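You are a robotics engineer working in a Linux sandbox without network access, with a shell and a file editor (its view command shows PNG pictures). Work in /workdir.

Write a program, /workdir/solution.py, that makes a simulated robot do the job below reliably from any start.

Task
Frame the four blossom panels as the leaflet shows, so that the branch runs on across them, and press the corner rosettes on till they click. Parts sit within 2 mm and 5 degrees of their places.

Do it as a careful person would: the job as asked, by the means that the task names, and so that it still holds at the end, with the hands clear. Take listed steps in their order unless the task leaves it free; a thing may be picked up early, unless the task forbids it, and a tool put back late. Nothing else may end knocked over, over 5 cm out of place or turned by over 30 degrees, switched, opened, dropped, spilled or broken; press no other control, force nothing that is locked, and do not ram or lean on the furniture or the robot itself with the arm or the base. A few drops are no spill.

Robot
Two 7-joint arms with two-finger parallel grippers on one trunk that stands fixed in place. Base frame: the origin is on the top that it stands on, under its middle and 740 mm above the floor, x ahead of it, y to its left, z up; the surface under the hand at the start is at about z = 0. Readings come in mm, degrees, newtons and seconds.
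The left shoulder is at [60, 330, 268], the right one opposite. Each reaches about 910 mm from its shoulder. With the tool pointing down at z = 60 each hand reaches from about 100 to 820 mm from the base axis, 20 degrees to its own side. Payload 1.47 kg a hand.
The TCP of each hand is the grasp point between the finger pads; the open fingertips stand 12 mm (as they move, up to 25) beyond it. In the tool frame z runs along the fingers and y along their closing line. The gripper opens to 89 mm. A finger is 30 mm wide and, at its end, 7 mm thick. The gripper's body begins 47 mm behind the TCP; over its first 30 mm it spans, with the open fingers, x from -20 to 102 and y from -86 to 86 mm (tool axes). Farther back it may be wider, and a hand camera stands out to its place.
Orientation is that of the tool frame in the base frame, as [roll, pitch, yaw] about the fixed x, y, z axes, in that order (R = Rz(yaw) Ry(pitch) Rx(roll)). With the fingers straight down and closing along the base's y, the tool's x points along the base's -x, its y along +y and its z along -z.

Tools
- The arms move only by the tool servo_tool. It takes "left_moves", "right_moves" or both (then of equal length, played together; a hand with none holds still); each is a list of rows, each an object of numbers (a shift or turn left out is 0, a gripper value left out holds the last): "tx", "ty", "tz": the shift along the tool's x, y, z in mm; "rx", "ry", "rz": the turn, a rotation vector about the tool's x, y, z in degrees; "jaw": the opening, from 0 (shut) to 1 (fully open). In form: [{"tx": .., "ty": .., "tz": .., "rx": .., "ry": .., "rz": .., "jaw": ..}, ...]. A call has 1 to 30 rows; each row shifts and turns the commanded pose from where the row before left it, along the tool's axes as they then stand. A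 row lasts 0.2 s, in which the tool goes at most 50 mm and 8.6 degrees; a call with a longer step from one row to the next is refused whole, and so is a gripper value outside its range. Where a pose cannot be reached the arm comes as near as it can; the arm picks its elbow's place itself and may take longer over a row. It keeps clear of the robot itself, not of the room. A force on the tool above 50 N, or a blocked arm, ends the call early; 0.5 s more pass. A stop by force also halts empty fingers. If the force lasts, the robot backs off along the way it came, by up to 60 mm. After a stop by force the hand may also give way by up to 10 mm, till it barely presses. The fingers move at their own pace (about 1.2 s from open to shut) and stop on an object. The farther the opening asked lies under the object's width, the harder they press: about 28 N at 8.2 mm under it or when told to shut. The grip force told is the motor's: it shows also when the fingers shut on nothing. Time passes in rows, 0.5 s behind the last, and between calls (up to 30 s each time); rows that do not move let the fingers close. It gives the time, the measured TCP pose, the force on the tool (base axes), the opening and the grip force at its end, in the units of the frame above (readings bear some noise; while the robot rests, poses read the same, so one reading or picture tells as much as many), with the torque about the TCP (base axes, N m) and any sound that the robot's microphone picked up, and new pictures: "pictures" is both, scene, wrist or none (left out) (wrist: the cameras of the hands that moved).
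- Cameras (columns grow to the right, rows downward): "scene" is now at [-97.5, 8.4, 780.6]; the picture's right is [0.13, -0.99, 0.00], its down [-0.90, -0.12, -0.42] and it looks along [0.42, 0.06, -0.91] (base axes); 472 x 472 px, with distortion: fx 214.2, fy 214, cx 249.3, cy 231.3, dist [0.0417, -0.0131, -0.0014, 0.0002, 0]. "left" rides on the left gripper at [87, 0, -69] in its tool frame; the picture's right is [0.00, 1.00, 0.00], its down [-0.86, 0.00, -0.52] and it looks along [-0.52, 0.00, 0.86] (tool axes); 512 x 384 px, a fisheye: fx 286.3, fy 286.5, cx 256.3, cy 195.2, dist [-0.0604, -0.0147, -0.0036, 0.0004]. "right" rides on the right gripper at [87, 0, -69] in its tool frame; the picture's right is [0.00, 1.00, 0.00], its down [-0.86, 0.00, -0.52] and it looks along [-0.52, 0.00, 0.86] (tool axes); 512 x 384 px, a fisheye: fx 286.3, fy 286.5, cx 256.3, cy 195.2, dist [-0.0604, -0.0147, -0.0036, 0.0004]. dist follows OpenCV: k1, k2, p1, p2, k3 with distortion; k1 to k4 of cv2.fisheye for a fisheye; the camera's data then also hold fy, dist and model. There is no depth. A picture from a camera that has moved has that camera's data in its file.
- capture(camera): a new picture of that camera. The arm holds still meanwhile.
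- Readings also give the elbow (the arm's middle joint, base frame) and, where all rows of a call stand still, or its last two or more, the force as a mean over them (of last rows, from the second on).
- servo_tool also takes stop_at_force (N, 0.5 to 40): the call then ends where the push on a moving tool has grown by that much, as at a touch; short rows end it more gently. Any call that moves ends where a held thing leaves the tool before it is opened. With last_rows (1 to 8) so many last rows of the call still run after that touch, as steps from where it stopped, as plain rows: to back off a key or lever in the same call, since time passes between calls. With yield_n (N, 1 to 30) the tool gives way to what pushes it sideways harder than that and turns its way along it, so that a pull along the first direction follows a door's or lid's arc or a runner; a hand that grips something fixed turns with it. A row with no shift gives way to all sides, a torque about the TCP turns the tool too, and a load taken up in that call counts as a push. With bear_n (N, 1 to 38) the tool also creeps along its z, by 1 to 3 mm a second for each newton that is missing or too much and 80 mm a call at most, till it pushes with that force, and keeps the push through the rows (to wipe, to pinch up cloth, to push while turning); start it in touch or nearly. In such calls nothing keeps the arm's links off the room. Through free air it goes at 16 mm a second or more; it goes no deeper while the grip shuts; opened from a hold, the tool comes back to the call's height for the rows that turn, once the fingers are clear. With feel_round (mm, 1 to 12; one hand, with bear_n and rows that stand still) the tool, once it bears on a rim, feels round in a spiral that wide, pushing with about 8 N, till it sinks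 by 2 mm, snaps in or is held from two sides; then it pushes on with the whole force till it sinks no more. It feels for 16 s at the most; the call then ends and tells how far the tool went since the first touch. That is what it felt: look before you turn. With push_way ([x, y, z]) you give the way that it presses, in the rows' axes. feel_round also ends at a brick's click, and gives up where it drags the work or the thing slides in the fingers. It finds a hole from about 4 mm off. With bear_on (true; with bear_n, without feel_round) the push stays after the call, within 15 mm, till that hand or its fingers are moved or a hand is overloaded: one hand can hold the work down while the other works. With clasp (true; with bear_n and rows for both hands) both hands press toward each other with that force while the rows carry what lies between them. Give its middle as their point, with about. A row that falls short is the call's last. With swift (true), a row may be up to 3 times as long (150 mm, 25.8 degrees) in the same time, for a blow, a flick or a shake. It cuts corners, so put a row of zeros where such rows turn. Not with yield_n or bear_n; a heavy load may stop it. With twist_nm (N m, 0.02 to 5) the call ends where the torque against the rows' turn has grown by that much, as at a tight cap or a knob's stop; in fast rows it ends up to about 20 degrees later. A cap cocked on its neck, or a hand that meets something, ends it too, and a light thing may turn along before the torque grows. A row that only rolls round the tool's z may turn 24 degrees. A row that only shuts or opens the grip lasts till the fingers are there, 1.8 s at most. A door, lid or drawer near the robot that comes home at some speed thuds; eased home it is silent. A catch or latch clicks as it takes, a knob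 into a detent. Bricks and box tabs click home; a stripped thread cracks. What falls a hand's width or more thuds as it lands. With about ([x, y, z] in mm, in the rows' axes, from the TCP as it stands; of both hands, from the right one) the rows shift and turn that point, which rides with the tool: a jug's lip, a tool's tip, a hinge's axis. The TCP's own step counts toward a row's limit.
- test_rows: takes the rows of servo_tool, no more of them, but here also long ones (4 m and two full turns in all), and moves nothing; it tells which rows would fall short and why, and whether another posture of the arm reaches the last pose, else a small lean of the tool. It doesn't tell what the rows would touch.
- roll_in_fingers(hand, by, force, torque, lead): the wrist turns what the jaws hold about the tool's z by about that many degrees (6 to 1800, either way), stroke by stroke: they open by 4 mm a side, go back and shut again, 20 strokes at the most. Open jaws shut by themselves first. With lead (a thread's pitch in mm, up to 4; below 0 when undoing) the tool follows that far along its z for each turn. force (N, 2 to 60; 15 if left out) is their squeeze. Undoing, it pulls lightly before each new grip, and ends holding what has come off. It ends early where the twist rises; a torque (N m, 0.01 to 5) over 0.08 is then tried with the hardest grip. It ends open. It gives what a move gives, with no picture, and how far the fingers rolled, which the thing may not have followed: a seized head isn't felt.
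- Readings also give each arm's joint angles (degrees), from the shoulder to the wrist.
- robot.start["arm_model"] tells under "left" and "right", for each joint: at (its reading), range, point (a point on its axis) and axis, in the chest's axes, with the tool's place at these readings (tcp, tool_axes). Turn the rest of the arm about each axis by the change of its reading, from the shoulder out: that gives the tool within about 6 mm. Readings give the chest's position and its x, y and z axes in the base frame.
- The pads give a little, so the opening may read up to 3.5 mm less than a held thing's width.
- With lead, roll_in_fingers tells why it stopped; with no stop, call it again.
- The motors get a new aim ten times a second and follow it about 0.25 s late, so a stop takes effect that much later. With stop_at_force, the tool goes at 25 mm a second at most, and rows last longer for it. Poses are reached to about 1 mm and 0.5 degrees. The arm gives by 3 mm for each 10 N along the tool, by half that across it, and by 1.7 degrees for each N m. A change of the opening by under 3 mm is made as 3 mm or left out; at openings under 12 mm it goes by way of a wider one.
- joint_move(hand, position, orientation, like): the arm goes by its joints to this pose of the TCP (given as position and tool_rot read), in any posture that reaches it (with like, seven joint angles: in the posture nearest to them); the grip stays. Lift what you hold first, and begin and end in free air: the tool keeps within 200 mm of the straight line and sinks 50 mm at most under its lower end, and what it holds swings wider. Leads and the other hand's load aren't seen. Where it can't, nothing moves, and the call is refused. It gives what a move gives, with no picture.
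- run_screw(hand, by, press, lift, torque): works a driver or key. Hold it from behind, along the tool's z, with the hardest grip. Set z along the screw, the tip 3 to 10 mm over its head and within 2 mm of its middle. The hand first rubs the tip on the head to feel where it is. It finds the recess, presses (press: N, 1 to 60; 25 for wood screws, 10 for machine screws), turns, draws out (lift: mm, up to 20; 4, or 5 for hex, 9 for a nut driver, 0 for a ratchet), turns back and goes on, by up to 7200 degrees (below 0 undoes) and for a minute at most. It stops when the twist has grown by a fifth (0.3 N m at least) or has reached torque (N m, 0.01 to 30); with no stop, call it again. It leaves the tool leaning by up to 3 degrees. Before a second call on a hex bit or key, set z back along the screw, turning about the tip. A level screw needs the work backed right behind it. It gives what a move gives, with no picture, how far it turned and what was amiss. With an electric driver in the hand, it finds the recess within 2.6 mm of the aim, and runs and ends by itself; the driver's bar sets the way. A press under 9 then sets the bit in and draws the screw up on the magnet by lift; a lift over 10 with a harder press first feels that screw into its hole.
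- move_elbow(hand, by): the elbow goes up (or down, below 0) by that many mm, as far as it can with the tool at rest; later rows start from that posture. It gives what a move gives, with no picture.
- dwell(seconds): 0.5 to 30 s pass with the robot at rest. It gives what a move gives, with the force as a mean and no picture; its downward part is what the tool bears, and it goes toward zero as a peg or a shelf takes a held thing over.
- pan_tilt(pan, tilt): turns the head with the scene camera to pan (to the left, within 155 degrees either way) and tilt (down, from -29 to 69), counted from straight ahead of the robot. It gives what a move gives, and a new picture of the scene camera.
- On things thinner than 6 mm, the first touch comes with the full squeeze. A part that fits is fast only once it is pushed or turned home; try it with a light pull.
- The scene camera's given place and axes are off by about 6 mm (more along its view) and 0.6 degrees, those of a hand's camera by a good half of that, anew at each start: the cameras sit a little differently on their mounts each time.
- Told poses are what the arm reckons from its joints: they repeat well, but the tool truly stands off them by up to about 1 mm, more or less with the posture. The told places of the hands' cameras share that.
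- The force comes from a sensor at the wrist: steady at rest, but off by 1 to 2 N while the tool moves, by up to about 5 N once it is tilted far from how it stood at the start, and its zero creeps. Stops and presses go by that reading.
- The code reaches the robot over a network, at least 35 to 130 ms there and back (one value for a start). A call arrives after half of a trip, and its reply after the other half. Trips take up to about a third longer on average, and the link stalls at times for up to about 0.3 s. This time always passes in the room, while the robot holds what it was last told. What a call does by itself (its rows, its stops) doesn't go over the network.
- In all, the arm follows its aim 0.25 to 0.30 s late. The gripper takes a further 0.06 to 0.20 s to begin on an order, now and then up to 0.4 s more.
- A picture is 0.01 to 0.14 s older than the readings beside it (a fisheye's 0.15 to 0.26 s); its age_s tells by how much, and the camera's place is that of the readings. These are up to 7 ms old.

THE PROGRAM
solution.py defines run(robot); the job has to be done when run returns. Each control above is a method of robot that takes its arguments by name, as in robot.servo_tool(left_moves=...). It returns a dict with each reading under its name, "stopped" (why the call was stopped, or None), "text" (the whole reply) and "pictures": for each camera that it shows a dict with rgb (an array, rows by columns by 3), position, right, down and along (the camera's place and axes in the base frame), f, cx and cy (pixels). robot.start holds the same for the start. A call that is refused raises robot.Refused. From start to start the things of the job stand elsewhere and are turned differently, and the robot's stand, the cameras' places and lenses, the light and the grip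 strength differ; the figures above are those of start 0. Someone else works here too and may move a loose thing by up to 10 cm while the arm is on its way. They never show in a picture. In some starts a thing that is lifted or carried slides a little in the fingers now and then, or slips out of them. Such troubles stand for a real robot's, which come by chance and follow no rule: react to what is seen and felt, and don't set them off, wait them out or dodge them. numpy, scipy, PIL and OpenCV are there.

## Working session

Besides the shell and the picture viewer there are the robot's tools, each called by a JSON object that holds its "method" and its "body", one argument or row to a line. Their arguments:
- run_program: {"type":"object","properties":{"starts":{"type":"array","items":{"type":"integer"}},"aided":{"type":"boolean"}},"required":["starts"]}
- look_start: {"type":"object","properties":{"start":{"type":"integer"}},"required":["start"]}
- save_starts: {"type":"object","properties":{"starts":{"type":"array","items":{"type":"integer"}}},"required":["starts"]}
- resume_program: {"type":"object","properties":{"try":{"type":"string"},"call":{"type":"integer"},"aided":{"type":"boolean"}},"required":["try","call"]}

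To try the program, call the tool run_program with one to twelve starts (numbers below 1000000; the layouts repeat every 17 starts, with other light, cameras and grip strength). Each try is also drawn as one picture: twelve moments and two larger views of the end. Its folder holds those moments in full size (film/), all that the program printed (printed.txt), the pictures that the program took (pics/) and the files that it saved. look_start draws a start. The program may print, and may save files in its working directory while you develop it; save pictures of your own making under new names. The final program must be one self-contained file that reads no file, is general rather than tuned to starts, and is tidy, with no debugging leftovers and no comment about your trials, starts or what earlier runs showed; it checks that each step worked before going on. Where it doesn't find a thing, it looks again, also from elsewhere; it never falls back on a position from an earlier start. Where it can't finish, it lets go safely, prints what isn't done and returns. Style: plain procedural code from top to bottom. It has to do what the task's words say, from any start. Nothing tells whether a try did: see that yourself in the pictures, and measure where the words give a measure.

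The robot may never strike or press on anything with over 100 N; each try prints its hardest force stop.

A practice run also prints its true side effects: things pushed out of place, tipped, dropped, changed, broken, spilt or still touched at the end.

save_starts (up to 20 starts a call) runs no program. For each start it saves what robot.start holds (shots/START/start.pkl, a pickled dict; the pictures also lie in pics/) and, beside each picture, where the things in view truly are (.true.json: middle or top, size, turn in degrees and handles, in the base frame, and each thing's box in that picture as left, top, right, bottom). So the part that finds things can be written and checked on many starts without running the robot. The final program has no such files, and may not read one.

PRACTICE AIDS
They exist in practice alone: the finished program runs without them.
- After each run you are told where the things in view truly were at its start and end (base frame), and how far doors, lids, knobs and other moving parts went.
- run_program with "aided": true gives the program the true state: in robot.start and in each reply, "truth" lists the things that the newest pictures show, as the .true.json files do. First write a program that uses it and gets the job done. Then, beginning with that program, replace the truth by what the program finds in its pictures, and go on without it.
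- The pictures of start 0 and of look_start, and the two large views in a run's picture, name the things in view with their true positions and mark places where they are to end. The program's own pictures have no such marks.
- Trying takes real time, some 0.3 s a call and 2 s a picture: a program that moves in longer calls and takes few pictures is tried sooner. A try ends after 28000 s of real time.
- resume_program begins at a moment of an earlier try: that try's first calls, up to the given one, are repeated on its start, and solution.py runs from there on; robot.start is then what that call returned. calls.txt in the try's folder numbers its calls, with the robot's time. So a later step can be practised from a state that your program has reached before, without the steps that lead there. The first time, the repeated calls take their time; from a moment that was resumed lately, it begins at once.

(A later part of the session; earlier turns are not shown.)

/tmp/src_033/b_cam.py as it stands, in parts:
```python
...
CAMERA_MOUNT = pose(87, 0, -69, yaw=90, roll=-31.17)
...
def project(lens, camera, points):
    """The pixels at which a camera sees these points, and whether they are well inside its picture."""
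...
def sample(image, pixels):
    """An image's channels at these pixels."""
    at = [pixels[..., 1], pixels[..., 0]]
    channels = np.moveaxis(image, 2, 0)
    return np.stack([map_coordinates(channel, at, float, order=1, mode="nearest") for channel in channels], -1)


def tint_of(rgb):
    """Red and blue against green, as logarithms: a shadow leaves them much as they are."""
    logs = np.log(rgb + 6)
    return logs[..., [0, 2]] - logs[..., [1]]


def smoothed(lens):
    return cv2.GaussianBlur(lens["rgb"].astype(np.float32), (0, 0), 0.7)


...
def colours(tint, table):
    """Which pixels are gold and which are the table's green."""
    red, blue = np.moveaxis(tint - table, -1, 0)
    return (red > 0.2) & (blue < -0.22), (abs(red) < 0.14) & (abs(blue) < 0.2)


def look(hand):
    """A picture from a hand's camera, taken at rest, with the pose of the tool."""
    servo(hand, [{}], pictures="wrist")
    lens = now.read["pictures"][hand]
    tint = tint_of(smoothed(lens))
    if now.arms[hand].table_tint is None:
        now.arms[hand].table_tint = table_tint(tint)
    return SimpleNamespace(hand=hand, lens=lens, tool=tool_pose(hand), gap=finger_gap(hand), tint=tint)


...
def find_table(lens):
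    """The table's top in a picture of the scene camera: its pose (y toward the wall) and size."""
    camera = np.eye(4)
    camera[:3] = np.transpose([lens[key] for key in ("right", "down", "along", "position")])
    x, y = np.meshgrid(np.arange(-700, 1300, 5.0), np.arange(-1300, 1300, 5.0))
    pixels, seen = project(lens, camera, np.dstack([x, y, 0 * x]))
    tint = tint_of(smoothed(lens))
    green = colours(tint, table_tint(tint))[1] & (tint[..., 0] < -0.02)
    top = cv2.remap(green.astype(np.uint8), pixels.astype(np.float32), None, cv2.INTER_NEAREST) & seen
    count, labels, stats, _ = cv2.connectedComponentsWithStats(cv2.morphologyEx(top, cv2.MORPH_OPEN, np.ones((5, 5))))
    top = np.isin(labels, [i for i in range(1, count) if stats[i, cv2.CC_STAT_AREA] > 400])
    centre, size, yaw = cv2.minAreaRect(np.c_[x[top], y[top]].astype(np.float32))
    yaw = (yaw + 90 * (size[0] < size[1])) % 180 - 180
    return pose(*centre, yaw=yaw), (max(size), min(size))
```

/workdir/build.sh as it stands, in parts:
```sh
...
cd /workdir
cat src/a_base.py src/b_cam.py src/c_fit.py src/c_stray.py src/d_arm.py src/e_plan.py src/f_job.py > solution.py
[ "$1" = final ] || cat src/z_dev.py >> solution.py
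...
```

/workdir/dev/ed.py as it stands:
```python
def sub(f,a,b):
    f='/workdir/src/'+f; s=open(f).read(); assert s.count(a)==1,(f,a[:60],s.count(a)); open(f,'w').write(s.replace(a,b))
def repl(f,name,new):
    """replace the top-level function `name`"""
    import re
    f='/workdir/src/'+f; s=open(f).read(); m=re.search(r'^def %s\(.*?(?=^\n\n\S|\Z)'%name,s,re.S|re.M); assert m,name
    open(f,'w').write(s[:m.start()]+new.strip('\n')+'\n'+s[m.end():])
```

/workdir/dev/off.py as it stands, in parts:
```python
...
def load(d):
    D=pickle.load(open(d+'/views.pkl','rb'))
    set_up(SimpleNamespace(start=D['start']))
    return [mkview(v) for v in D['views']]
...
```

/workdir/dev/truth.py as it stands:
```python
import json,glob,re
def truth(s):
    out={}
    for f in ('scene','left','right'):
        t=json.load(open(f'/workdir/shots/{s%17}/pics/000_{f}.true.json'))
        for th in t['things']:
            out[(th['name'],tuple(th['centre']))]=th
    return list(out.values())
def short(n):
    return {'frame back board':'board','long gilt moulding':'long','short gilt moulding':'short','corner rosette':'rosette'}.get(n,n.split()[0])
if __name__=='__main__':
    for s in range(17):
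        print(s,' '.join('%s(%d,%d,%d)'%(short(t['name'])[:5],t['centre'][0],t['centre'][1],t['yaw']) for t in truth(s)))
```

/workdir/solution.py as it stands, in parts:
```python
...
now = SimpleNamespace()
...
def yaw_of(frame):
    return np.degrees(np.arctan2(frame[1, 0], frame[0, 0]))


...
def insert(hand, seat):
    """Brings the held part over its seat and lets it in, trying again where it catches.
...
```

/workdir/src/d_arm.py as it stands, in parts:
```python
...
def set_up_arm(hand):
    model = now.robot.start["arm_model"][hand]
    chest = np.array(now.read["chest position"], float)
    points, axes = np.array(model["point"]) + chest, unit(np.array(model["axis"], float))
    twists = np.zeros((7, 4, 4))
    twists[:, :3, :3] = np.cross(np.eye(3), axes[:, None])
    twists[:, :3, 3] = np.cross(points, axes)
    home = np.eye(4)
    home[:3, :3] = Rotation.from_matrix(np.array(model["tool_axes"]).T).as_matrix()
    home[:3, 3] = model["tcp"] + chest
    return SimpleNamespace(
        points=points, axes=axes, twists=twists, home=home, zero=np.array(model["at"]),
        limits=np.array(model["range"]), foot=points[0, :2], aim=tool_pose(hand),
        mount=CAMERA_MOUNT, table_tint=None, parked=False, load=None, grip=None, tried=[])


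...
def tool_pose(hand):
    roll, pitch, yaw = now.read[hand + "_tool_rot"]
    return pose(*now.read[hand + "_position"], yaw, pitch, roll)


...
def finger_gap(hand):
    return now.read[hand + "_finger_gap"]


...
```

```bash
cd /workdir && export PYTHONPATH=dev:$PYTHONPATH && cat dev/off.py | head -40; cat src/c_stray.py; cat > dev/tints.py <<'E'
from off import *
import os, json
seen={}
for d in sorted(glob.glob('runs/*_start*')):
    s=int(d.split('start')[1])
    if os.path.exists(d+'/pics/000_scene.png'): seen[s]=d
print(len(seen))
def lensof(d,c):
    L=json.load(open(d+'/pics/000_%s.json'%c)); L['rgb']=cv2.imread(d+'/pics/000_%s.png'%c)[...,::-1].copy(); return L
def mode(t):
    H,xe,ye=np.histogram2d(t[:,0],t[:,1],bins=100,range=[[-1,1],[-1.3,0.7]])
    H=cv2.GaussianBlur(H,(0,0),1.5); i,j=np.unravel_index(H.argmax(),H.shape); return np.array([xe[i]+.01,ye[j]+.01])
rows=[]
for s,d in seen.items():
    r=[s]
    for c in ('scene','left','right'):
        L=lensof(d,c); cam=np.eye(4); cam[:3]=np.transpose([L[k] for k in ('right','down','along','position')])
        x,y=np.meshgrid(np.arange(100,500,4.),np.arange(-200,200,4.)); P=np.dstack([x,y,0*x]).reshape(-1,3)
        px,ok=project(L,cam,P); t=sample(tint_of(smoothed(L)),px[ok]); m=mode(t)
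        near=(abs(t-m)<0.08).all(1); r+=[*m,near.mean(),np.median(sample(L['rgb'],px[ok])[near,1])]
    rows.append(r)
rows=np.array(rows); np.set_printoptions(linewidth=200,suppress=True,precision=2)
o=np.argsort(rows[:,1]); print(rows[o[:6]]); print(rows[o[-12:]])
o=np.argsort(rows[:,5]); print(rows[o[:4]]); print(rows[o[-6:]])
o=np.argsort(rows[:,9]); print(rows[o[:4]]); print(rows[o[-6:]])
print(rows.mean(0),rows.std(0),rows.min(0),rows.max(0),sep='\n')
E
python3 dev/tints.py
```

```text
import sys,pickle,time,glob; sys.path.insert(0,'/workdir'); sys.path.insert(0,'/workdir/dev')
import solution as S
from solution import *
from truth import truth, short
np.set_printoptions(suppress=True,linewidth=200,precision=2)
class View(SimpleNamespace):
    def __getattr__(s,n):
        if n!='tint': raise AttributeError(n)
        s.tint=tint_of(smoothed(s.lens)); return s.tint
def mkview(v):
    v=View(**v)
    if now.arms[v.hand].table_tint is None: now.arms[v.hand].table_tint=table_tint(v.tint)
    return v
def load(d):
    D=pickle.load(open(d+'/views.pkl','rb'))
    set_up(SimpleNamespace(start=D['start']))
    return [mkview(v) for v in D['views']]
def true_pose(t):
    n=short(t['name']); yaw=t['yaw']; c=np.array(t['centre'],float)
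    if n in BLOSSOMS:
        yaw+=90; d={'blue':2.5,'red':-.5}.get(n,0); c[:2]+=d*np.array([np.cos(np.radians(yaw)),np.sin(np.radians(yaw))])
    return n,c,yaw+22.5*(n=='rosette')
def errs(s,things):
    out=[]
    for p in things:
        c=[true_pose(t) for t in truth(s)]; c=[t for t in c if t[0]==p.name]
        n,c,yaw=min(c,key=lambda t:norm(t[1][:2]-p.pose[:2,3]))
        per={'rosette':45,'panel':360}.get(p.kind,180)
        out.append('%s %.1f/%.0f q%.2f'%(n[:4],norm(c[:2]-p.pose[:2,3]),(yaw_of(p.pose)-yaw+per/2)%per-per/2,getattr(p,'quality',0))+(' m%.2f,%.2f'%tuple(sorted(p.matches.values())[:-3:-1]) if hasattr(p,'matches') else ''))
    return ' | '.join(out)
def overlay(view,items,reach=2,sc=2,fingers=False):
    im=cv2.resize(np.clip(view.lens['rgb']*1.3,0,255).astype(np.uint8),None,fx=sc,fy=sc,interpolation=cv2.INTER_CUBIC)
    if fingers:
        x,y=np.meshgrid(np.arange(-1.5,1.5,.01),np.arange(-1,1,.01)); C=camera_of(view); r=np.dstack([x,y,0*x+1]).reshape(-1,3)@C[:3,:3].T
        hit=ray_lengths(finger_solids(view),C[:3,3],r).min(1)<1e9
        for u in project(view.lens,C,C[:3,3]+r[hit])[0]: cv2.circle(im,tuple(((u+.5)*sc-.5).round().astype(int)),0,(0,160,255),-1)
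    for it in items:
        m=edge_marks(view,it,reach); u0=m.pixels-m.shift[:,None]*m.normal
        for u,f,s in zip(u0,m.found,m.shift):
            cv2.circle(im,tuple((((u+.5)*sc-.5)*8).round().astype(int)),10,(0,255,255) if f and abs(s)<1.3 else (255,0,255),-1,cv2.LINE_AA,3)


# ---------------------------------------------------------------- finding a part that has fallen on something

# Pictures are laid out on a level sheet of cells round the place, at this height.
SHEET_HEIGHT, SHEET_CELL, SHEET_CELLS = 25, 2, 260
# The ways in which a part may come to rest, as pitch and roll; the first is upright.
RESTS = {"panel": [(0, 0), (0, 90), (0, -90), (180, 0)], "rosette": [(0, 0), (90, 0), (160, 0)],
         "long": [(0, 0), (0, 90), (0, -90), (0, 180)], "short": [(0, 0), (0, 90), (0, -90), (0, 180)]}


def width_of(part):
    """How wide a part is, as it lies."""
    return THICKNESS[part.kind] if abs(part.rest[1]) == 90 else SIZE[part.kind][1]


def first_met(part, eye, cells, hiding):
    """Along the rays through these cells: the height of the first thing other than the part, and if it is gold."""
    others = [other for other in now.parts if other is not part]
    gold = [solids_at(other.pose, PRISMS[other.kind]) for other in others]
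    plain = [solids_at(other.pose, TRIM[other.name]) for other in others if other.name in TRIM]
    plain += [solids_at(now.board.pose, PRISMS["board"]), solids_at(pose(z=8), GROUND), *hiding]
    lengths = np.array([ray_lengths(solids, eye, cells - eye).min(-1) for solids in gold + plain])
    return eye[2] + lengths.min(0) * (SHEET_HEIGHT - eye[2]), lengths.argmin(0) < len(gold)


def sheet_of(view, part, cells):
    """What a view shows on the sheet, and what it would show without the part.

    `shown` is 1 for gold, -1 for any other colour and 0 where that is unclear; `striped` is likewise."""
    eye, picture = camera_of(view)[:3, 3], smoothed(view.lens)
    pixels, seen = project(view.lens, camera_of(view), cells)
    seen &= ((cells > cells[0]) & (cells < cells[-1]))[:, :2].all(1)
    rgb = sample(picture, pixels)
    red, blue = np.moveaxis(tint_of(rgb) - now.arms[view.hand].table_tint, -1, 0)
    shown = np.clip(np.minimum(red - 0.2, -0.22 - blue) / 0.15, -1, 1)
    shown[np.where(shown > 0, rgb[..., 0] < 40, rgb[..., 0] > GLARE)] = 0
    shown[red > 1.1] = -1
    light = np.log(picture + 10)
    ripple = cv2.GaussianBlur(abs(light - cv2.GaussianBlur(light, (0, 0), 1.5)), (0, 0), 1.5)
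    striped = np.minimum(sample(ripple, pixels)[..., 0] / 0.011 - 1, 1)
    hiding = solids_at(now.board.pose, PEGS), finger_solids(view), now.tall - (0, 0, 0, 6)
    heights, gold = first_met(part, eye, cells, hiding)
    return SimpleNamespace(eye=eye, shown=shown, striped=striped, gold=gold, heights=np.where(seen, heights, np.inf))


def skin(part):
    """Small patches of a part's surface: their places from its middle, and their normals times their areas."""
    size = np.array([*SIZE[part.kind], THICKNESS[part.kind]])
    counts = np.ceil(size / (size.prod() / 500) ** (1 / 3)).astype(int)
    cell, solids = size / counts, solids_at(pose(z=-size[2] / 2), PRISMS[part.kind])
    centres = (np.array(list(np.ndindex(*counts))) + 0.5) * cell - size / 2
    centres = centres[distance_to(solids, centres) < 0.1]
    patches = [(centre + way * cell / 2, way * cell.prod() / cell) for way in np.vstack([np.eye(3), -np.eye(3)])
               for centre in centres[distance_to(solids, centres + way * cell) > 0.1]]
    points, areas = np.moveaxis(patches, 1, 0)
    return points + np.random.default_rng(0).uniform(-0.5, 0.5, points.shape) * cell * (areas == 0), areas


def middle_height(part, turn):
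    """How high a part's middle is when it rests on the table, turned like this."""
    return -carried(turn, skin(part)[0])[:, 2].min()


def jewel_redness(middle, views):
    """How red the pictures are where a rosette would have its jewel if its middle were at this pose."""
    points, redness = carried(middle, list(product((-2, 0, 2), (-2, 0, 2), (6, 8)))), 0
    for view in views:
        pixels, seen = project(view.lens, camera_of(view), points)
        tint = sample(view.tint, pixels) - now.arms[view.hand].table_tint
        redness += seen @ np.maximum(tint.sum(1) - 0.5, 0)
    return redness


def locate(part, place, views, spread, least):
    """Finds how a part lies, on whatever it has come down on, by trying many poses about a place.

    The best pose is the lowest that accounts for where the pictures show gold and where they do not.
    Returns how much it accounts for; if that is less than `least`, 0, and the part is left as it was."""
    span = (np.arange(SHEET_CELLS) - SHEET_CELLS / 2) * SHEET_CELL
    cells = np.array(list(product(place[0, 3] + span, place[1, 3] + span, [SHEET_HEIGHT])))
    ground = first_met(part, np.r_[place[:2, 3], 1e5], cells, [])[0]
    sheets = [sheet_of(view, part, cells) for view in views]
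    body, areas = skin(part)
    underside = pose(z=-THICKNESS[part.kind] / 2)
    gold = distance_to(solids_at(underside, TRIM.get(part.name, [])), body) > 0
    fluted = distance_to(solids_at(underside, FLUTES.get(part.kind, [])), body) < 0

    def cell_at(xy):
        return np.clip(np.rint((xy - cells[0, :2]) / SHEET_CELL), 0, SHEET_CELLS - 1).astype(int) @ (SHEET_CELLS, 1)

    def judge(poses):
        """Sets the poses onto what lies under them; gives what each explains and what share of it fits."""
        turns = Rotation.from_euler("xyz", poses[:, :2:-1], degrees=True).as_matrix().transpose(0, 2, 1)
        points = body @ turns + poses[:, None, :3]
        sunk = (ground[cell_at(points[..., :2])] + 0.5 - points[..., 2]).max(1)
        lift = np.clip(0, sunk, sunk + 12)
        poses[:, 2] += lift
        points[..., 2] += lift[:, None]
        gain, fitting, clear = 0, 0, 1
        for sheet in sheets:
            rays = points - sheet.eye
            at = cell_at(sheet.eye[:2] + rays[..., :2] * (SHEET_HEIGHT - sheet.eye[2]) / rays[..., 2:])
            facing = np.maximum(unit((turns @ (sheet.eye - poses[:, :3])[..., None])[..., 0]) @ areas.T, 0)
            shown = sheet.shown[at] * (points[..., 2] > sheet.heights[at] - 1) * facing
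            weight = (1.0 * gold - sheet.gold[at]) * (1 + 0.5 * fluted * sheet.striped[at])
            gain += (shown * weight).sum(1) / np.prod(SIZE[part.kind]) / len(sheets)
            fitting, clear = fitting + np.maximum(shown * (2 * gold - 1), 0).sum(1), clear + abs(shown).sum(1)
        return gain, fitting / clear

    dice, found = np.random.default_rng(0), []
    for rest in RESTS[part.kind]:
        poses = np.r_[place[:2, 3], 0, yaw_of(place), rest] + dice.normal(size=(6000, 6)) * [1, 1, 0, 1, 0, 0] * spread
        poses[::2, 3] += 180
        for scale in np.geomspace(1.5, 0.08, 14):
            gain, share = np.hstack([judge(some) for some in np.array_split(poses, 8)])
            merit = gain - 0.0005 * poses[:, 2] - abs(poses[:, 4:] - rest) @ (0.0005, 0.002) - 0.01 * any(rest)
            order = np.argsort(-merit)
            best = poses[order[0]]
            nudges = dice.normal((0, 0, -0.5, 0, 0, 0), 1, (960, 6)) * [5, 5, 6, 4, 4, 6]
            poses = poses[order[:60]].repeat(16, 0) + scale * nudges
            poses[0] = best
            poses[:, 4:] = rest + np.clip(poses[:, 4:] - rest, -40, 40)
        if part.kind == "rosette" and rest == (0, 0):
            merit *= 1.25 if jewel_redness(pose(*best), views) > 5 else 0.75
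        if part.kind == "rosette" and rest == (90, 0):
            best = max(best, best + (0, 0, 0, 180, 0, 0), key=lambda way: jewel_redness(pose(*way), views))
        found.append((merit[order[0]], gain[order[0]], share[order[0]], rest, best))
    _, gain, share, rest, best = max(found, key=lambda result: result[0])
    if gain < least or share < 0.75:
        return 0
    tumble = pose(0, 0, 0, 0, *rest)
    part.pose = pose(*best) @ tumble.T @ pose(z=-middle_height(part, tumble))
    part.fallen, part.rest = True, rest
    if part.kind == "rosette" and any(rest):
        part.pose = pose(*best[:2], part.pose[2, 3] * (part.pose[2, 3] > 5), best[3])
    return gain


def stray_gold(part, views):
    """The place on the table where most gold shows that no other thing accounts for; None if none does."""
    cells, gold, _ = table_maps(views)
    for other in now.parts + [now.board]:
        gold[covered(cells, other, 10) & (other is not part)] = 0
    gold = cv2.GaussianBlur(gold, (0, 0), 8 / CELL)
    return pose(*cells.reshape(-1, 3)[gold.argmax(), :2], yaw=yaw_of(part.pose)) if gold.max() > 0.25 else None
109
[[102.    -0.31  -0.17   0.5  121.58  -0.25  -0.23   0.51  98.79  -0.25  -0.23   0.46 120.85]
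 [169.    -0.31  -0.19   0.55 133.5   -0.27  -0.17   0.55 157.61  -0.29  -0.19   0.49 143.31]
 [136.    -0.29  -0.17   0.51 127.65  -0.31  -0.17   0.48 117.51  -0.27  -0.23   0.44 119.42]
 [  3.    -0.29  -0.17   0.52 128.97  -0.29  -0.17   0.43 142.64  -0.27  -0.17   0.38 123.67]
 [163.    -0.29  -0.21   0.62 104.44  -0.27  -0.25   0.39 132.62  -0.23  -0.23   0.43 113.42]
 [141.    -0.29  -0.21   0.72 123.91  -0.27  -0.21   0.62 143.22  -0.23  -0.25   0.7  105.33]]
[[ 130.     -0.17   -0.33    0.44  102.83   -0.19   -0.31    0.4   105.79   -0.17   -0.37    0.5   111.86]
 [ 139.     -0.17   -0.29    0.52  133.9    -0.21   -0.29    0.43  130.07   -0.19   -0.27    0.37  136.9 ]
 [ 147.     -0.17   -0.27    0.5   153.43   -0.23   -0.25    0.73  143.83   -0.21   -0.27    0.48  151.8 ]
 [ 114.     -0.17   -0.31    0.6   124.98   -0.19   -0.27    0.61  133.96   -0.21   -0.27    0.66  160.82]
 [  14.     -0.17   -0.29    0.61  116.86   -0.27   -0.23    0.51  140.91   -0.17   -0.29    0.58  126.07]
 [ 168.     -0.17   -0.29    0.56  111.09   -0.17   -0.25    0.41  120.09   -0.19   -0.25    0.36  109.8 ]
 [7793.     -0.17   -0.23    0.53  106.31   -0.23   -0.23    0.64  124.9    -0.23   -0.25    0.43  132.03]
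 [ 185.     -0.17   -0.27    0.55  117.78   -0.19   -0.27    0.37  134.1    -0.19   -0.27    0.38  135.37]
 [ 209.     -0.15   -0.33    0.75  102.25   -0.17   -0.31    0.61  103.98   -0.19   -0.31    0.69   95.24]
 [ 179.     -0.15   -0.33    0.58  123.64   -0.15   -0.25    0.41  176.32   -0.27   -0.23    0.47  143.98]
 [ 172.     -0.13   -0.31    0.55   99.75   -0.15   -0.31    0.51  109.3    -0.23   -0.27    0.44  113.37]
 [ 184.      0.19   -0.49    0.63   93.66   -0.23   -0.23    0.59  100.04   -0.25   -0.23    0.65  131.  ]]
[[136.    -0.29  -0.17   0.51 127.65  -0.31  -0.17   0.48 117.51  -0.27  -0.23   0.44 119.42]
 [  3.    -0.29  -0.17   0.52 128.97  -0.29  -0.17   0.43 142.64  -0.27  -0.17   0.38 123.67]
 [137.    -0.25  -0.17   0.55  91.04  -0.29  -0.15   0.34 108.98  -0.25  -0.17   0.44  94.07]
 [116.    -0.23  -0.25   0.65 108.37  -0.29  -0.19   0.62 132.49  -0.17  -0.29   0.63 104.65]]
[[138.    -0.21  -0.25   0.5  119.57  -0.15  -0.25   0.36 135.4   -0.25  -0.23   0.36 115.87]
 [  7.    -0.21  -0.23   0.54  94.89  -0.11  -0.29   0.59 116.83  -0.25  -0.21   0.42 122.92]
 [111.    -0.17  -0.29   0.59 116.02   0.19  -0.29   0.32 151.72  -0.25  -0.23   0.45 107.88]
 [166.    -0.25  -0.25   0.48  91.37   0.19  -0.35   0.31 137.02  -0.21  -0.27   0.56 109.79]
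 [112.    -0.23  -0.25   0.65 106.66   0.23  -0.33   0.31 107.03  -0.19  -0.25   0.44 106.98]
 [183.    -0.21  -0.27   0.46  97.85   0.27  -0.39   0.29 122.19  -0.15  -0.31   0.58  87.58]]
[[140.    -0.23  -0.25   0.39 111.06  -0.19  -0.27   0.41 118.51  -0.29  -0.21   0.38 117.7 ]
 [169.    -0.31  -0.19   0.55 133.5   -0.27  -0.17   0.55 157.61  -0.29  -0.19   0.49 143.31]
 [120.    -0.19  -0.25   0.56 125.65  -0.23  -0.21   0.43 140.69  -0.27  -0.21   0.44 145.23]
 [ 10.    -0.25  -0.25   0.6  113.06  -0.27  -0.25   0.51 131.    -0.27  -0.25   0.55 131.86]]
[[123.    -0.19  -0.27   0.44 116.36  -0.25  -0.21   0.49 143.8   -0.17  -0.27   0.45 152.27]
 [208.    -0.25  -0.25   0.44 102.73  -0.25  -0.23   0.46 126.3   -0.17  -0.29   0.55 105.27]
 [161.    -0.23  -0.21   0.47 124.02  -0.25  -0.19   0.51 143.4   -0.17  -0.25   0.27 145.43]
 [154.    -0.21  -0.27   0.45 129.95  -0.21  -0.27   0.35 142.32  -0.15  -0.31   0.31 125.67]
 [183.    -0.21  -0.27   0.46  97.85   0.27  -0.39   0.29 122.19  -0.15  -0.31   0.58  87.58]
 [171.    -0.19  -0.25   0.51 107.9   -0.15  -0.27   0.66 136.37  -0.13  -0.31   0.36 143.82]]
[4214.02   -0.22   -0.25    0.55  111.05   -0.2    -0.25    0.5   122.67   -0.22   -0.25    0.49  118.32]
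[33427.96     0.05     0.04     0.08    14.34     0.09     0.04     0.12    18.56     0.03     0.04     0.12    18.83]
[ 0.   -0.31 -0.49  0.38 78.66 -0.31 -0.39  0.29 70.17 -0.29 -0.37  0.26 66.02]
[345678.        0.19     -0.17      0.76    155.72      0.27     -0.15      0.78    176.32     -0.13     -0.15      0.86    160.82]
```

{"method": "save_starts", "body": {
  "starts": [5000,5001,5002,5003,5004,5005,5006,5007,5008,5009,5010,5011,5012,5013,5014,5015,5016,5017,5018,5019]
}}

```text
shots/5000: start.pkl, pics/000_scene.true.json, pics/000_right.true.json, pics/000_left.true.json
shots/5001: start.pkl, pics/000_scene.true.json, pics/000_right.true.json, pics/000_left.true.json
shots/5002: start.pkl, pics/000_scene.true.json, pics/000_right.true.json, pics/000_left.true.json
shots/5003: start.pkl, pics/000_scene.true.json, pics/000_right.true.json, pics/000_left.true.json
shots/5004: start.pkl, pics/000_scene.true.json, pics/000_right.true.json, pics/000_left.true.json
shots/5005: start.pkl, pics/000_scene.true.json, pics/000_right.true.json, pics/000_left.true.json
shots/5006: start.pkl, pics/000_scene.true.json, pics/000_right.true.json, pics/000_left.true.json
shots/5007: start.pkl, pics/000_scene.true.json, pics/000_right.true.json, pics/000_left.true.json
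shots/5008: start.pkl, pics/000_scene.true.json, pics/000_right.true.json, pics/000_left.true.json
shots/5009: start.pkl, pics/000_scene.true.json, pics/000_right.true.json, pics/000_left.true.json
shots/5010: start.pkl, pics/000_scene.true.json, pics/000_right.true.json, pics/000_left.true.json
shots/5011: start.pkl, pics/000_scene.true.json, pics/000_right.true.json, pics/000_left.true.json
shots/5012: start.pkl, pics/000_scene.true.json, pics/000_right.true.json, pics/000_left.true.json
shots/5013: start.pkl, pics/000_scene.true.json, pics/000_right.true.json, pics/000_left.true.json
shots/5014: start.pkl, pics/000_scene.true.json, pics/000_right.true.json, pics/000_left.true.json
shots/5015: start.pkl, pics/000_scene.true.json, pics/000_right.true.json, pics/000_left.true.json
shots/5016: start.pkl, pics/000_scene.true.json, pics/000_right.true.json, pics/000_left.true.json
shots/5017: start.pkl, pics/000_scene.true.json, pics/000_right.true.json, pics/000_left.true.json
shots/5018: start.pkl, pics/000_scene.true.json, pics/000_right.true.json, pics/000_left.true.json
shots/5019: start.pkl, pics/000_scene.true.json, pics/000_right.true.json, pics/000_left.true.json
```

{"method": "save_starts", "body": {
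  "starts": [5020,5021,5022,5023,5024,5025,5026,5027,5028,5029,5030,5031,5032,5033,5034,5035,5036,5037,5038,5039]
}}

```text
shots/5020: start.pkl, pics/000_scene.true.json, pics/000_right.true.json, pics/000_left.true.json
shots/5021: start.pkl, pics/000_scene.true.json, pics/000_right.true.json, pics/000_left.true.json
shots/5022: start.pkl, pics/000_scene.true.json, pics/000_right.true.json, pics/000_left.true.json
shots/5023: start.pkl, pics/000_scene.true.json, pics/000_right.true.json, pics/000_left.true.json
shots/5024: start.pkl, pics/000_scene.true.json, pics/000_right.true.json, pics/000_left.true.json
shots/5025: start.pkl, pics/000_scene.true.json, pics/000_right.true.json, pics/000_left.true.json
shots/5026: start.pkl, pics/000_scene.true.json, pics/000_right.true.json, pics/000_left.true.json
shots/5027: start.pkl, pics/000_scene.true.json, pics/000_right.true.json, pics/000_left.true.json
shots/5028: start.pkl, pics/000_scene.true.json, pics/000_right.true.json, pics/000_left.true.json
shots/5029: start.pkl, pics/000_scene.true.json, pics/000_right.true.json, pics/000_left.true.json
shots/5030: start.pkl, pics/000_scene.true.json, pics/000_right.true.json, pics/000_left.true.json
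shots/5031: start.pkl, pics/000_scene.true.json, pics/000_right.true.json, pics/000_left.true.json
shots/5032: start.pkl, pics/000_scene.true.json, pics/000_right.true.json, pics/000_left.true.json
shots/5033: start.pkl, pics/000_scene.true.json, pics/000_right.true.json, pics/000_left.true.json
shots/5034: start.pkl, pics/000_scene.true.json, pics/000_right.true.json, pics/000_left.true.json
shots/5035: start.pkl, pics/000_scene.true.json, pics/000_right.true.json, pics/000_left.true.json
shots/5036: start.pkl, pics/000_scene.true.json, pics/000_right.true.json, pics/000_left.true.json
shots/5037: start.pkl, pics/000_scene.true.json, pics/000_right.true.json, pics/000_left.true.json
shots/5038: start.pkl, pics/000_scene.true.json, pics/000_right.true.json, pics/000_left.true.json
shots/5039: start.pkl, pics/000_scene.true.json, pics/000_right.true.json, pics/000_left.true.json
```

{"method": "save_starts", "body": {
  "starts": [5040,5041,5042,5043,5044,5045,5046,5047,5048,5049,5050,5051,5052,5053,5054,5055,5056,5057,5058,5059]
}}

```text
shots/5040: start.pkl, pics/000_scene.true.json, pics/000_right.true.json, pics/000_left.true.json
shots/5041: start.pkl, pics/000_scene.true.json, pics/000_right.true.json, pics/000_left.true.json
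shots/5042: start.pkl, pics/000_scene.true.json, pics/000_right.true.json, pics/000_left.true.json
shots/5043: start.pkl, pics/000_scene.true.json, pics/000_right.true.json, pics/000_left.true.json
shots/5044: start.pkl, pics/000_scene.true.json, pics/000_right.true.json, pics/000_left.true.json
shots/5045: start.pkl, pics/000_scene.true.json, pics/000_right.true.json, pics/000_left.true.json
shots/5046: start.pkl, pics/000_scene.true.json, pics/000_right.true.json, pics/000_left.true.json
shots/5047: start.pkl, pics/000_scene.true.json, pics/000_right.true.json, pics/000_left.true.json
shots/5048: start.pkl, pics/000_scene.true.json, pics/000_right.true.json, pics/000_left.true.json
shots/5049: start.pkl, pics/000_scene.true.json, pics/000_right.true.json, pics/000_left.true.json
shots/5050: start.pkl, pics/000_scene.true.json, pics/000_right.true.json, pics/000_left.true.json
shots/5051: start.pkl, pics/000_scene.true.json, pics/000_right.true.json, pics/000_left.true.json
shots/5052: start.pkl, pics/000_scene.true.json, pics/000_right.true.json, pics/000_left.true.json
shots/5053: start.pkl, pics/000_scene.true.json, pics/000_right.true.json, pics/000_left.true.json
shots/5054: start.pkl, pics/000_scene.true.json, pics/000_right.true.json, pics/000_left.true.json
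shots/5055: start.pkl, pics/000_scene.true.json, pics/000_right.true.json, pics/000_left.true.json
shots/5056: start.pkl, pics/000_scene.true.json, pics/000_right.true.json, pics/000_left.true.json
shots/5057: start.pkl, pics/000_scene.true.json, pics/000_right.true.json, pics/000_left.true.json
shots/5058: start.pkl, pics/000_scene.true.json, pics/000_right.true.json, pics/000_left.true.json
shots/5059: start.pkl, pics/000_scene.true.json, pics/000_right.true.json, pics/000_left.true.json
```

{"method": "save_starts", "body": {
  "starts": [5060,5061,5062,5063,5064,5065,5066,5067,5068,5069,5070,5071,5072,5073,5074,5075,5076,5077,5078,5079]
}}

```text
shots/5060: start.pkl, pics/000_scene.true.json, pics/000_right.true.json, pics/000_left.true.json
shots/5061: start.pkl, pics/000_scene.true.json, pics/000_right.true.json, pics/000_left.true.json
shots/5062: start.pkl, pics/000_scene.true.json, pics/000_right.true.json, pics/000_left.true.json
shots/5063: start.pkl, pics/000_scene.true.json, pics/000_right.true.json, pics/000_left.true.json
shots/5064: start.pkl, pics/000_scene.true.json, pics/000_right.true.json, pics/000_left.true.json
shots/5065: start.pkl, pics/000_scene.true.json, pics/000_right.true.json, pics/000_left.true.json
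shots/5066: start.pkl, pics/000_scene.true.json, pics/000_right.true.json, pics/000_left.true.json
shots/5067: start.pkl, pics/000_scene.true.json, pics/000_right.true.json, pics/000_left.true.json
shots/5068: start.pkl, pics/000_scene.true.json, pics/000_right.true.json, pics/000_left.true.json
shots/5069: start.pkl, pics/000_scene.true.json, pics/000_right.true.json, pics/000_left.true.json
shots/5070: start.pkl, pics/000_scene.true.json, pics/000_right.true.json, pics/000_left.true.json
shots/5071: start.pkl, pics/000_scene.true.json, pics/000_right.true.json, pics/000_left.true.json
shots/5072: start.pkl, pics/000_scene.true.json, pics/000_right.true.json, pics/000_left.true.json
shots/5073: start.pkl, pics/000_scene.true.json, pics/000_right.true.json, pics/000_left.true.json
shots/5074: start.pkl, pics/000_scene.true.json, pics/000_right.true.json, pics/000_left.true.json
shots/5075: start.pkl, pics/000_scene.true.json, pics/000_right.true.json, pics/000_left.true.json
shots/5076: start.pkl, pics/000_scene.true.json, pics/000_right.true.json, pics/000_left.true.json
shots/5077: start.pkl, pics/000_scene.true.json, pics/000_right.true.json, pics/000_left.true.json
shots/5078: start.pkl, pics/000_scene.true.json, pics/000_right.true.json, pics/000_left.true.json
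shots/5079: start.pkl, pics/000_scene.true.json, pics/000_right.true.json, pics/000_left.true.json
```

{"method": "save_starts", "body": {
  "starts": [5080,5081,5082,5083,5084,5085,5086,5087,5088,5089,5090,5091,5092,5093,5094,5095,5096,5097,5098,5099]
}}

```text
shots/5080: start.pkl, pics/000_scene.true.json, pics/000_right.true.json, pics/000_left.true.json
shots/5081: start.pkl, pics/000_scene.true.json, pics/000_right.true.json, pics/000_left.true.json
shots/5082: start.pkl, pics/000_scene.true.json, pics/000_right.true.json, pics/000_left.true.json
shots/5083: start.pkl, pics/000_scene.true.json, pics/000_right.true.json, pics/000_left.true.json
shots/5084: start.pkl, pics/000_scene.true.json, pics/000_right.true.json, pics/000_left.true.json
shots/5085: start.pkl, pics/000_scene.true.json, pics/000_right.true.json, pics/000_left.true.json
shots/5086: start.pkl, pics/000_scene.true.json, pics/000_right.true.json, pics/000_left.true.json
shots/5087: start.pkl, pics/000_scene.true.json, pics/000_right.true.json, pics/000_left.true.json
shots/5088: start.pkl, pics/000_scene.true.json, pics/000_right.true.json, pics/000_left.true.json
shots/5089: start.pkl, pics/000_scene.true.json, pics/000_right.true.json, pics/000_left.true.json
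shots/5090: start.pkl, pics/000_scene.true.json, pics/000_right.true.json, pics/000_left.true.json
shots/5091: start.pkl, pics/000_scene.true.json, pics/000_right.true.json, pics/000_left.true.json
shots/5092: start.pkl, pics/000_scene.true.json, pics/000_right.true.json, pics/000_left.true.json
shots/5093: start.pkl, pics/000_scene.true.json, pics/000_right.true.json, pics/000_left.true.json
shots/5094: start.pkl, pics/000_scene.true.json, pics/000_right.true.json, pics/000_left.true.json
shots/5095: start.pkl, pics/000_scene.true.json, pics/000_right.true.json, pics/000_left.true.json
shots/5096: start.pkl, pics/000_scene.true.json, pics/000_right.true.json, pics/000_left.true.json
shots/5097: start.pkl, pics/000_scene.true.json, pics/000_right.true.json, pics/000_left.true.json
shots/5098: start.pkl, pics/000_scene.true.json, pics/000_right.true.json, pics/000_left.true.json
shots/5099: start.pkl, pics/000_scene.true.json, pics/000_right.true.json, pics/000_left.true.json
```

{"method": "save_starts", "body": {
  "starts": [5120,5121,5122,5123,5124,5125,5126,5127,5128,5129,5130,5131,5132,5133,5134,5135,5136,5137,5138,5139]
}}

```text
shots/5120: start.pkl, pics/000_scene.true.json, pics/000_right.true.json, pics/000_left.true.json
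shots/5121: start.pkl, pics/000_scene.true.json, pics/000_right.true.json, pics/000_left.true.json
shots/5122: start.pkl, pics/000_scene.true.json, pics/000_right.true.json, pics/000_left.true.json
shots/5123: start.pkl, pics/000_scene.true.json, pics/000_right.true.json, pics/000_left.true.json
shots/5124: start.pkl, pics/000_scene.true.json, pics/000_right.true.json, pics/000_left.true.json
shots/5125: start.pkl, pics/000_scene.true.json, pics/000_right.true.json, pics/000_left.true.json
shots/5126: start.pkl, pics/000_scene.true.json, pics/000_right.true.json, pics/000_left.true.json
shots/5127: start.pkl, pics/000_scene.true.json, pics/000_right.true.json, pics/000_left.true.json
shots/5128: start.pkl, pics/000_scene.true.json, pics/000_right.true.json, pics/000_left.true.json
shots/5129: start.pkl, pics/000_scene.true.json, pics/000_right.true.json, pics/000_left.true.json
shots/5130: start.pkl, pics/000_scene.true.json, pics/000_right.true.json, pics/000_left.true.json
shots/5131: start.pkl, pics/000_scene.true.json, pics/000_right.true.json, pics/000_left.true.json
shots/5132: start.pkl, pics/000_scene.true.json, pics/000_right.true.json, pics/000_left.true.json
shots/5133: start.pkl, pics/000_scene.true.json, pics/000_right.true.json, pics/000_left.true.json
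shots/5134: start.pkl, pics/000_scene.true.json, pics/000_right.true.json, pics/000_left.true.json
shots/5135: start.pkl, pics/000_scene.true.json, pics/000_right.true.json, pics/000_left.true.json
shots/5136: start.pkl, pics/000_scene.true.json, pics/000_right.true.json, pics/000_left.true.json
shots/5137: start.pkl, pics/000_scene.true.json, pics/000_right.true.json, pics/000_left.true.json
shots/5138: start.pkl, pics/000_scene.true.json, pics/000_right.true.json, pics/000_left.true.json
shots/5139: start.pkl, pics/000_scene.true.json, pics/000_right.true.json, pics/000_left.true.json
```

{"method": "save_starts", "body": {
  "starts": [5140,5141,5142,5143,5144,5145,5146,5147,5148,5149,5150,5151,5152,5153,5154,5155,5156,5157,5158,5159]
}}

```text
shots/5140: start.pkl, pics/000_scene.true.json, pics/000_right.true.json, pics/000_left.true.json
shots/5141: start.pkl, pics/000_scene.true.json, pics/000_right.true.json, pics/000_left.true.json
shots/5142: start.pkl, pics/000_scene.true.json, pics/000_right.true.json, pics/000_left.true.json
shots/5143: start.pkl, pics/000_scene.true.json, pics/000_right.true.json, pics/000_left.true.json
shots/5144: start.pkl, pics/000_scene.true.json, pics/000_right.true.json, pics/000_left.true.json
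shots/5145: start.pkl, pics/000_scene.true.json, pics/000_right.true.json, pics/000_left.true.json
shots/5146: start.pkl, pics/000_scene.true.json, pics/000_right.true.json, pics/000_left.true.json
shots/5147: start.pkl, pics/000_scene.true.json, pics/000_right.true.json, pics/000_left.true.json
shots/5148: start.pkl, pics/000_scene.true.json, pics/000_right.true.json, pics/000_left.true.json
shots/5149: start.pkl, pics/000_scene.true.json, pics/000_right.true.json, pics/000_left.true.json
shots/5150: start.pkl, pics/000_scene.true.json, pics/000_right.true.json, pics/000_left.true.json
shots/5151: start.pkl, pics/000_scene.true.json, pics/000_right.true.json, pics/000_left.true.json
shots/5152: start.pkl, pics/000_scene.true.json, pics/000_right.true.json, pics/000_left.true.json
shots/5153: start.pkl, pics/000_scene.true.json, pics/000_right.true.json, pics/000_left.true.json
shots/5154: start.pkl, pics/000_scene.true.json, pics/000_right.true.json, pics/000_left.true.json
shots/5155: start.pkl, pics/000_scene.true.json, pics/000_right.true.json, pics/000_left.true.json
shots/5156: start.pkl, pics/000_scene.true.json, pics/000_right.true.json, pics/000_left.true.json
shots/5157: start.pkl, pics/000_scene.true.json, pics/000_right.true.json, pics/000_left.true.json
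shots/5158: start.pkl, pics/000_scene.true.json, pics/000_right.true.json, pics/000_left.true.json
shots/5159: start.pkl, pics/000_scene.true.json, pics/000_right.true.json, pics/000_left.true.json
```

```bash
cd /workdir && export PYTHONPATH=dev:$PYTHONPATH && cat > dev/tints.py <<'E'
from off import *
import os, json
seen={}
for d in sorted(glob.glob('runs/*_start*')):
    s=int(d.split('start')[1])
    if os.path.exists(d+'/pics/000_scene.png'): seen[s]=d
for d in glob.glob('shots/*'): seen[int(d[6:])]=d
def lensof(d,c):
    L=json.load(open(d+'/pics/000_%s.json'%c)); L['rgb']=cv2.imread(d+'/pics/000_%s.png'%c)[...,::-1].copy(); return L
def camof(L):
    cam=np.eye(4); cam[:3]=np.transpose([L[k] for k in ('right','down','along','position')]); return cam
def tt(L,cam,P):
    px,ok=project(L,cam,P); rgb=sample(smoothed(L),px[ok]); rgb=rgb[rgb[:,1]>30]; t=tint_of(rgb)
    m=np.median(t[t[:,0]<=np.quantile(t[:,0],0.2)],0)
    for _ in range(3): near=(abs(t-m)<0.14).all(1); m=np.median(t[near],0)
    return m,near.mean(),np.median(rgb[near,1])
if __name__=='__main__':
    print(len(seen))
    rows=[]
    for s,d in seen.items():
        r=[s]
        for c in ('scene','left','right'):
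            L=lensof(d,c)
            x,y=np.meshgrid(np.arange(0,600,4.),np.arange(-330,330,4.)); P=np.dstack([x,y,0*x]).reshape(-1,3)
            m,sh,g=tt(L,camof(L),P)
            G=L['rgb'][...,1].astype(np.float32); hp=abs(G-cv2.GaussianBlur(G,(0,0),1.0))
            r+=[*m,sh,g,np.median(hp),np.quantile(hp,.995)]
        rows.append(r)
    rows=np.array(rows); np.set_printoptions(linewidth=220,suppress=True,precision=2)
    np.save('/tmp/tints.npy',rows)
    for k,c in enumerate(('scene','left','right')):
        R=rows[:,1+6*k:7+6*k]; print(c); print(np.quantile(R,[0,.01,.05,.5,.95,.99,1],axis=0))
        z=abs(R-np.median(R,0))/(1.48*np.median(abs(R-np.median(R,0)),0)); z[:,2]=0
        for i in np.where(z.max(1)>3.5)[0]: print('  ',int(rows[i,0]),R[i])
E
python3 dev/tints.py
```

```text
257
scene
[[ -0.32  -0.5    0.55  75.23   0.56  14.8 ]
 [ -0.3   -0.33   0.56  77.34   0.57  17.06]
 [ -0.26  -0.31   0.58  83.42   0.6   18.38]
 [ -0.22  -0.26   0.66 106.79   0.86  26.37]
 [ -0.16  -0.2    0.72 131.11   1.44  36.28]
 [ -0.12  -0.18   0.74 145.38   1.54  42.28]
 [  0.2   -0.18   0.74 158.8    1.61  45.74]]
   184 [ 0.2  -0.5   0.62 92.03  1.36 18.6 ]
   5090 [-0.1  -0.29  0.68 92.24  0.57 17.31]
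   5032 [ -0.21  -0.22   0.67 158.8    0.74  26.98]
left
[[ -0.33  -0.36   0.31  65.91   0.55   9.05]
 [ -0.29  -0.34   0.33  80.97   0.59  11.96]
 [ -0.28  -0.31   0.37  89.95   0.63  14.24]
 [ -0.22  -0.25   0.54 113.12   0.93  25.74]
 [ -0.16  -0.19   0.7  140.31   1.6   45.02]
 [ -0.14  -0.17   0.71 161.4    1.77  51.64]
 [ -0.1   -0.15   0.76 169.46   1.83  54.28]]
   179 [ -0.15  -0.25   0.34 169.46   1.05  41.95]
   5061 [ -0.1   -0.3    0.66 125.26   0.69  22.65]
right
[[ -0.3   -0.37   0.38  73.58   0.5    9.19]
 [ -0.29  -0.33   0.42  77.98   0.53  11.46]
 [ -0.27  -0.31   0.46  85.82   0.57  13.55]
 [ -0.22  -0.26   0.58 112.56   0.84  23.56]
 [ -0.16  -0.2    0.71 138.33   1.49  40.9 ]
 [ -0.14  -0.17   0.79 149.64   1.6   46.86]
 [ -0.12  -0.16   0.81 153.54   1.7   58.04]]
   5134 [ -0.2   -0.24   0.62 130.55   0.71  58.04]
```

{"method": "save_starts", "body": {
  "starts": [184]
}}

```text
shots/184: start.pkl, pics/000_scene.true.json, pics/000_right.true.json, pics/000_left.true.json
```

```bash
cd /workdir && export PYTHONPATH=dev:$PYTHONPATH && cat > dev/tints2.py <<'E'
from tints import *
from multiprocessing import Pool
def one(d):
    out={}
    for f in sorted(glob.glob(d+'/pics/*.png')):
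        c=f.split('_')[-1][:-4]
        if c=='scene': continue
        im=cv2.imread(f)[::4,::4,::-1].astype(np.float32); im=cv2.GaussianBlur(im,(0,0),1).reshape(-1,3); im=im[im[:,1]>30]; t=tint_of(im)
        m=np.median(t[t[:,0]<=np.quantile(t[:,0],0.1)],0)
        for _ in range(3):
            near=(abs(t-m)<0.14).all(1)
            if near.any(): m=np.median(t[near],0)
        out.setdefault(c,[]).append((f,*m,near.mean(),np.median(im[near,1])))
    res=[]
    for c,L in out.items():
        A=np.array([l[1:] for l in L]); med=np.median(A,0)
        res+=[(l[0],a[:2]-med[:2],a[2],a[3]/med[3]) for l,a in zip(L,A)]
    return res
if __name__=='__main__':
    ds=sorted(glob.glob('runs/03[0-6]_start*'))
    R=sum(Pool(4).map(one,ds),[]); print(len(R))
    D=np.array([r[1] for r in R]); print(np.quantile(D,[0,.001,.01,.5,.99,.999,1],axis=0))
    print(np.quantile([r[3] for r in R],[0,.001,.01,.5,.99,.999,1]))
    for r in sorted(R,key=lambda r:-norm(r[1]))[:12]: print(r)
    for d in ('shots/184','runs/036_start184'):
        L=lensof(d,'scene'); print(L['rgb'].mean((0,1)),{k:v for k,v in L.items() if k!='rgb'})
E
python3 dev/tints2.py
```

```text
6732
[[-0.05 -0.1 ]
 [-0.04 -0.09]
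 [-0.03 -0.05]
 [ 0.    0.  ]
 [ 0.04  0.04]
 [ 0.06  0.07]
 [ 0.07  0.09]]
[0.4  0.44 0.55 1.   1.26 1.39 1.48]
('runs/032_start213/pics/756_left.png', array([ 0.04, -0.1 ]), np.float64(0.8028894819177326), np.float64(0.689063854037903))
('runs/032_start213/pics/771_left.png', array([ 0.04, -0.1 ]), np.float64(0.7966491761023659), np.float64(0.7219508865144446))
('runs/032_start213/pics/764_left.png', array([ 0.04, -0.1 ]), np.float64(0.7963492209827602), np.float64(0.7100319814498415))
('runs/032_start210/pics/751_left.png', array([-0.04,  0.09]), np.float64(0.5020873921514055), np.float64(0.6319213022424576))
('runs/033_start20458/pics/682_left.png', array([ 0.05, -0.08]), np.float64(0.4417692658458732), np.float64(0.5433418425828125))
('runs/032_start215/pics/452_left.png', array([ 0.03, -0.09]), np.float64(0.6007600950118764), np.float64(0.5079293163574095))
('runs/032_start215/pics/1492_right.png', array([ 0.03, -0.09]), np.float64(0.5571079628724963), np.float64(0.4138025862217681))
('runs/032_start215/pics/306_left.png', array([ 0.03, -0.09]), np.float64(0.6980643924875432), np.float64(0.49113659266064796))
('runs/033_start20458/pics/675_left.png', array([ 0.05, -0.08]), np.float64(0.4246383574428371), np.float64(0.5178568903495898))
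('runs/032_start215/pics/1484_right.png', array([ 0.03, -0.09]), np.float64(0.5505737151672934), np.float64(0.4178050751338545))
('runs/032_start215/pics/1479_right.png', array([ 0.03, -0.09]), np.float64(0.5522096206491983), np.float64(0.40180989322259136))
('runs/032_start215/pics/520_left.png', array([ 0.04, -0.09]), np.float64(0.5205299257728084), np.float64(0.5000297698972069))
[146.19  91.68  58.97] {'position': [-92.8, 8.5, 784.8], 'right': [0.1271, -0.9919, 0.0], 'down': [-0.8712, -0.1116, -0.4781], 'along': [0.4743, 0.0608, -0.8783], 'f': 220.7, 'cx': 249.3, 'cy': 231.3, 'fy': 220.5, 'dist': [0.0417, -0.0131, -0.0014, 0.0002, 0], 'model': 'radial', 'age_s': 0.028}
[146.19  91.68  58.97] {'position': [-92.8, 8.5, 784.8], 'right': [0.1271, -0.9919, 0.0], 'down': [-0.8712, -0.1116, -0.4781], 'along': [0.4743, 0.0608, -0.8783], 'f': 220.7, 'cx': 249.3, 'cy': 231.3, 'fy': 220.5, 'dist': [0.0417, -0.0131, -0.0014, 0.0002, 0], 'model': 'radial', 'age_s': 0.028}
```

```bash
cd /workdir && export PYTHONPATH=dev:$PYTHONPATH && cat dev/ed.py && cp solution.py /tmp/old_solution.py && cat > /tmp/e1.py <<'E'
from ed import *
repl('src/b_cam.py','table_tint','''def told_pose(lens):
    """A camera's pose as it comes with the picture."""
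    camera = np.eye(4)
    camera[:3] = np.transpose([lens[key] for key in ("right", "down", "along", "position")])
    return camera


def table_tint(lens):
    """The table's tint in this camera: whatever the colour cast, it is the least red large thing before the robot."""
    x, y = np.meshgrid(np.arange(0, 600, 4.0), np.arange(-330, 330, 4.0))
    pixels, seen = project(lens, told_pose(lens), np.dstack([x, y, 0 * x]))
    rgb = sample(smoothed(lens), pixels[seen])
    tints = tint_of(rgb[rgb[:, 1] > np.median(rgb[:, 1]) / 3])
    tint = np.median(tints[tints[:, 0] <= np.quantile(tints[:, 0], 0.2)], axis=0)
    for _ in range(3):
        misses = abs(tints - tint).max(1)
        tint = np.median(tints[misses < misses.min() + 0.14], axis=0)
    return tint
''')
sub('src/b_cam.py','''    tint = tint_of(smoothed(lens))
    if now.arms[hand].table_tint is None:
        now.arms[hand].table_tint = table_tint(tint)
    return SimpleNamespace(hand=hand, lens=lens, tool=tool_pose(hand), gap=finger_gap(hand), tint=tint)''',
'''    tint = tint_of(smoothed(lens))
    return SimpleNamespace(hand=hand, lens=lens, tool=tool_pose(hand), gap=finger_gap(hand), tint=tint)''')
sub('src/b_cam.py','''    camera = np.eye(4)
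    camera[:3] = np.transpose([lens[key] for key in ("right", "down", "along", "position")])
    x, y = np.meshgrid(np.arange(-700, 1300, 5.0), np.arange(-1300, 1300, 5.0))
    pixels, seen = project(lens, camera, np.dstack([x, y, 0 * x]))
    tint = tint_of(smoothed(lens))
    green = colours(tint, table_tint(tint))[1] & (tint[..., 0] < -0.02)
''','''    x, y = np.meshgrid(np.arange(-700, 1300, 5.0), np.arange(-1300, 1300, 5.0))
    pixels, seen = project(lens, told_pose(lens), np.dstack([x, y, 0 * x]))
    green = colours(tint_of(smoothed(lens)), table_tint(lens))[1]
''')
sub('src/d_arm.py','''        mount=CAMERA_MOUNT, table_tint=None, parked=False, load=None, grip=None, tried=[])''',
'''        mount=CAMERA_MOUNT, table_tint=table_tint(now.robot.start["pictures"][hand]),
        parked=False, load=None, grip=None, tried=[])''')
E
python3 /tmp/e1.py && ./build.sh && cat > dev/t20.py <<'E'
from tints import *
sys.path.insert(0,'/tmp'); import old_solution as O
from multiprocessing import Pool
def one(s):
    L=lensof(seen[s],'scene'); T,sz=find_table(L)
    try: T0,sz0=O.find_table(L)
    except Exception: T0,sz0=np.eye(4),(0,0)
    f=lambda T,sz:[*T[:2,3],yaw_of(T),*sz,(T[:2,3]@T[:2,1]+sz[1]/2)]
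    return s,f(T,sz),f(T0,sz0)
if __name__=='__main__':
    R=Pool(4).map(one,sorted(seen))
    for l in range(17):
        A=np.array([r[1] for r in R if r[0]%17==l]); B=np.array([r[2] for r in R if r[0]%17==l]); ss=[r[0] for r in R if r[0]%17==l]
        print(l,len(A),np.median(A,0).round(),'dev new',abs(A-np.median(A,0)).max(0).round(),'old',abs(B-np.median(B,0)).max(0).round(),[s for s,a in zip(ss,A) if abs(a-np.median(A,0)).max()>45])
E
python3 dev/t20.py 2>&1 | grep -v -i -E "warn|return|ret ="
```

```text
def sub(f,a,b):
    f='/workdir/src/'+f; s=open(f).read(); assert s.count(a)==1,(f,a[:60],s.count(a)); open(f,'w').write(s.replace(a,b))
def repl(f,name,new):
    """replace the top-level function `name`"""
    import re
    f='/workdir/src/'+f; s=open(f).read(); m=re.search(r'^def %s\(.*?(?=^\n\n\S|\Z)'%name,s,re.S|re.M); assert m,name
    open(f,'w').write(s[:m.start()]+new.strip('\n')+'\n'+s[m.end():])
python3.13: can't open file '/workdir/dev/t20.py': [Errno 2] No such file or directoryTraceback (most recent call last):
  File "/tmp/e1.py", line 2, in <module>
    repl('src/b_cam.py','table_tint','''def told_pose(lens):
    ~~~~^^^^^^^^^^^^^^^^^^^^^^^^^^^^^^^^^^^^^^^^^^^^^^^^^^^^
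        """A camera's pose as it comes with the picture."""
        ^^^^^^^^^^^^^^^^^^^^^^^^^^^^^^^^^^^^^^^^^^^^^^^^^^^
    ...<15 lines>...
        return tint
        ^^^^^^^^^^^
    ''')
    ^^^^
  File "/workdir/dev/ed.py", line 6, in repl
    f='/workdir/src/'+f; s=open(f).read(); m=re.search(r'^def %s\(.*?(?=^\n\n\S|\Z)'%name,s,re.S|re.M); assert m,name
                           ~~~~^^^
FileNotFoundError: [Errno 2] No such file or directory: '/workdir/src/src/b_cam.py'
```

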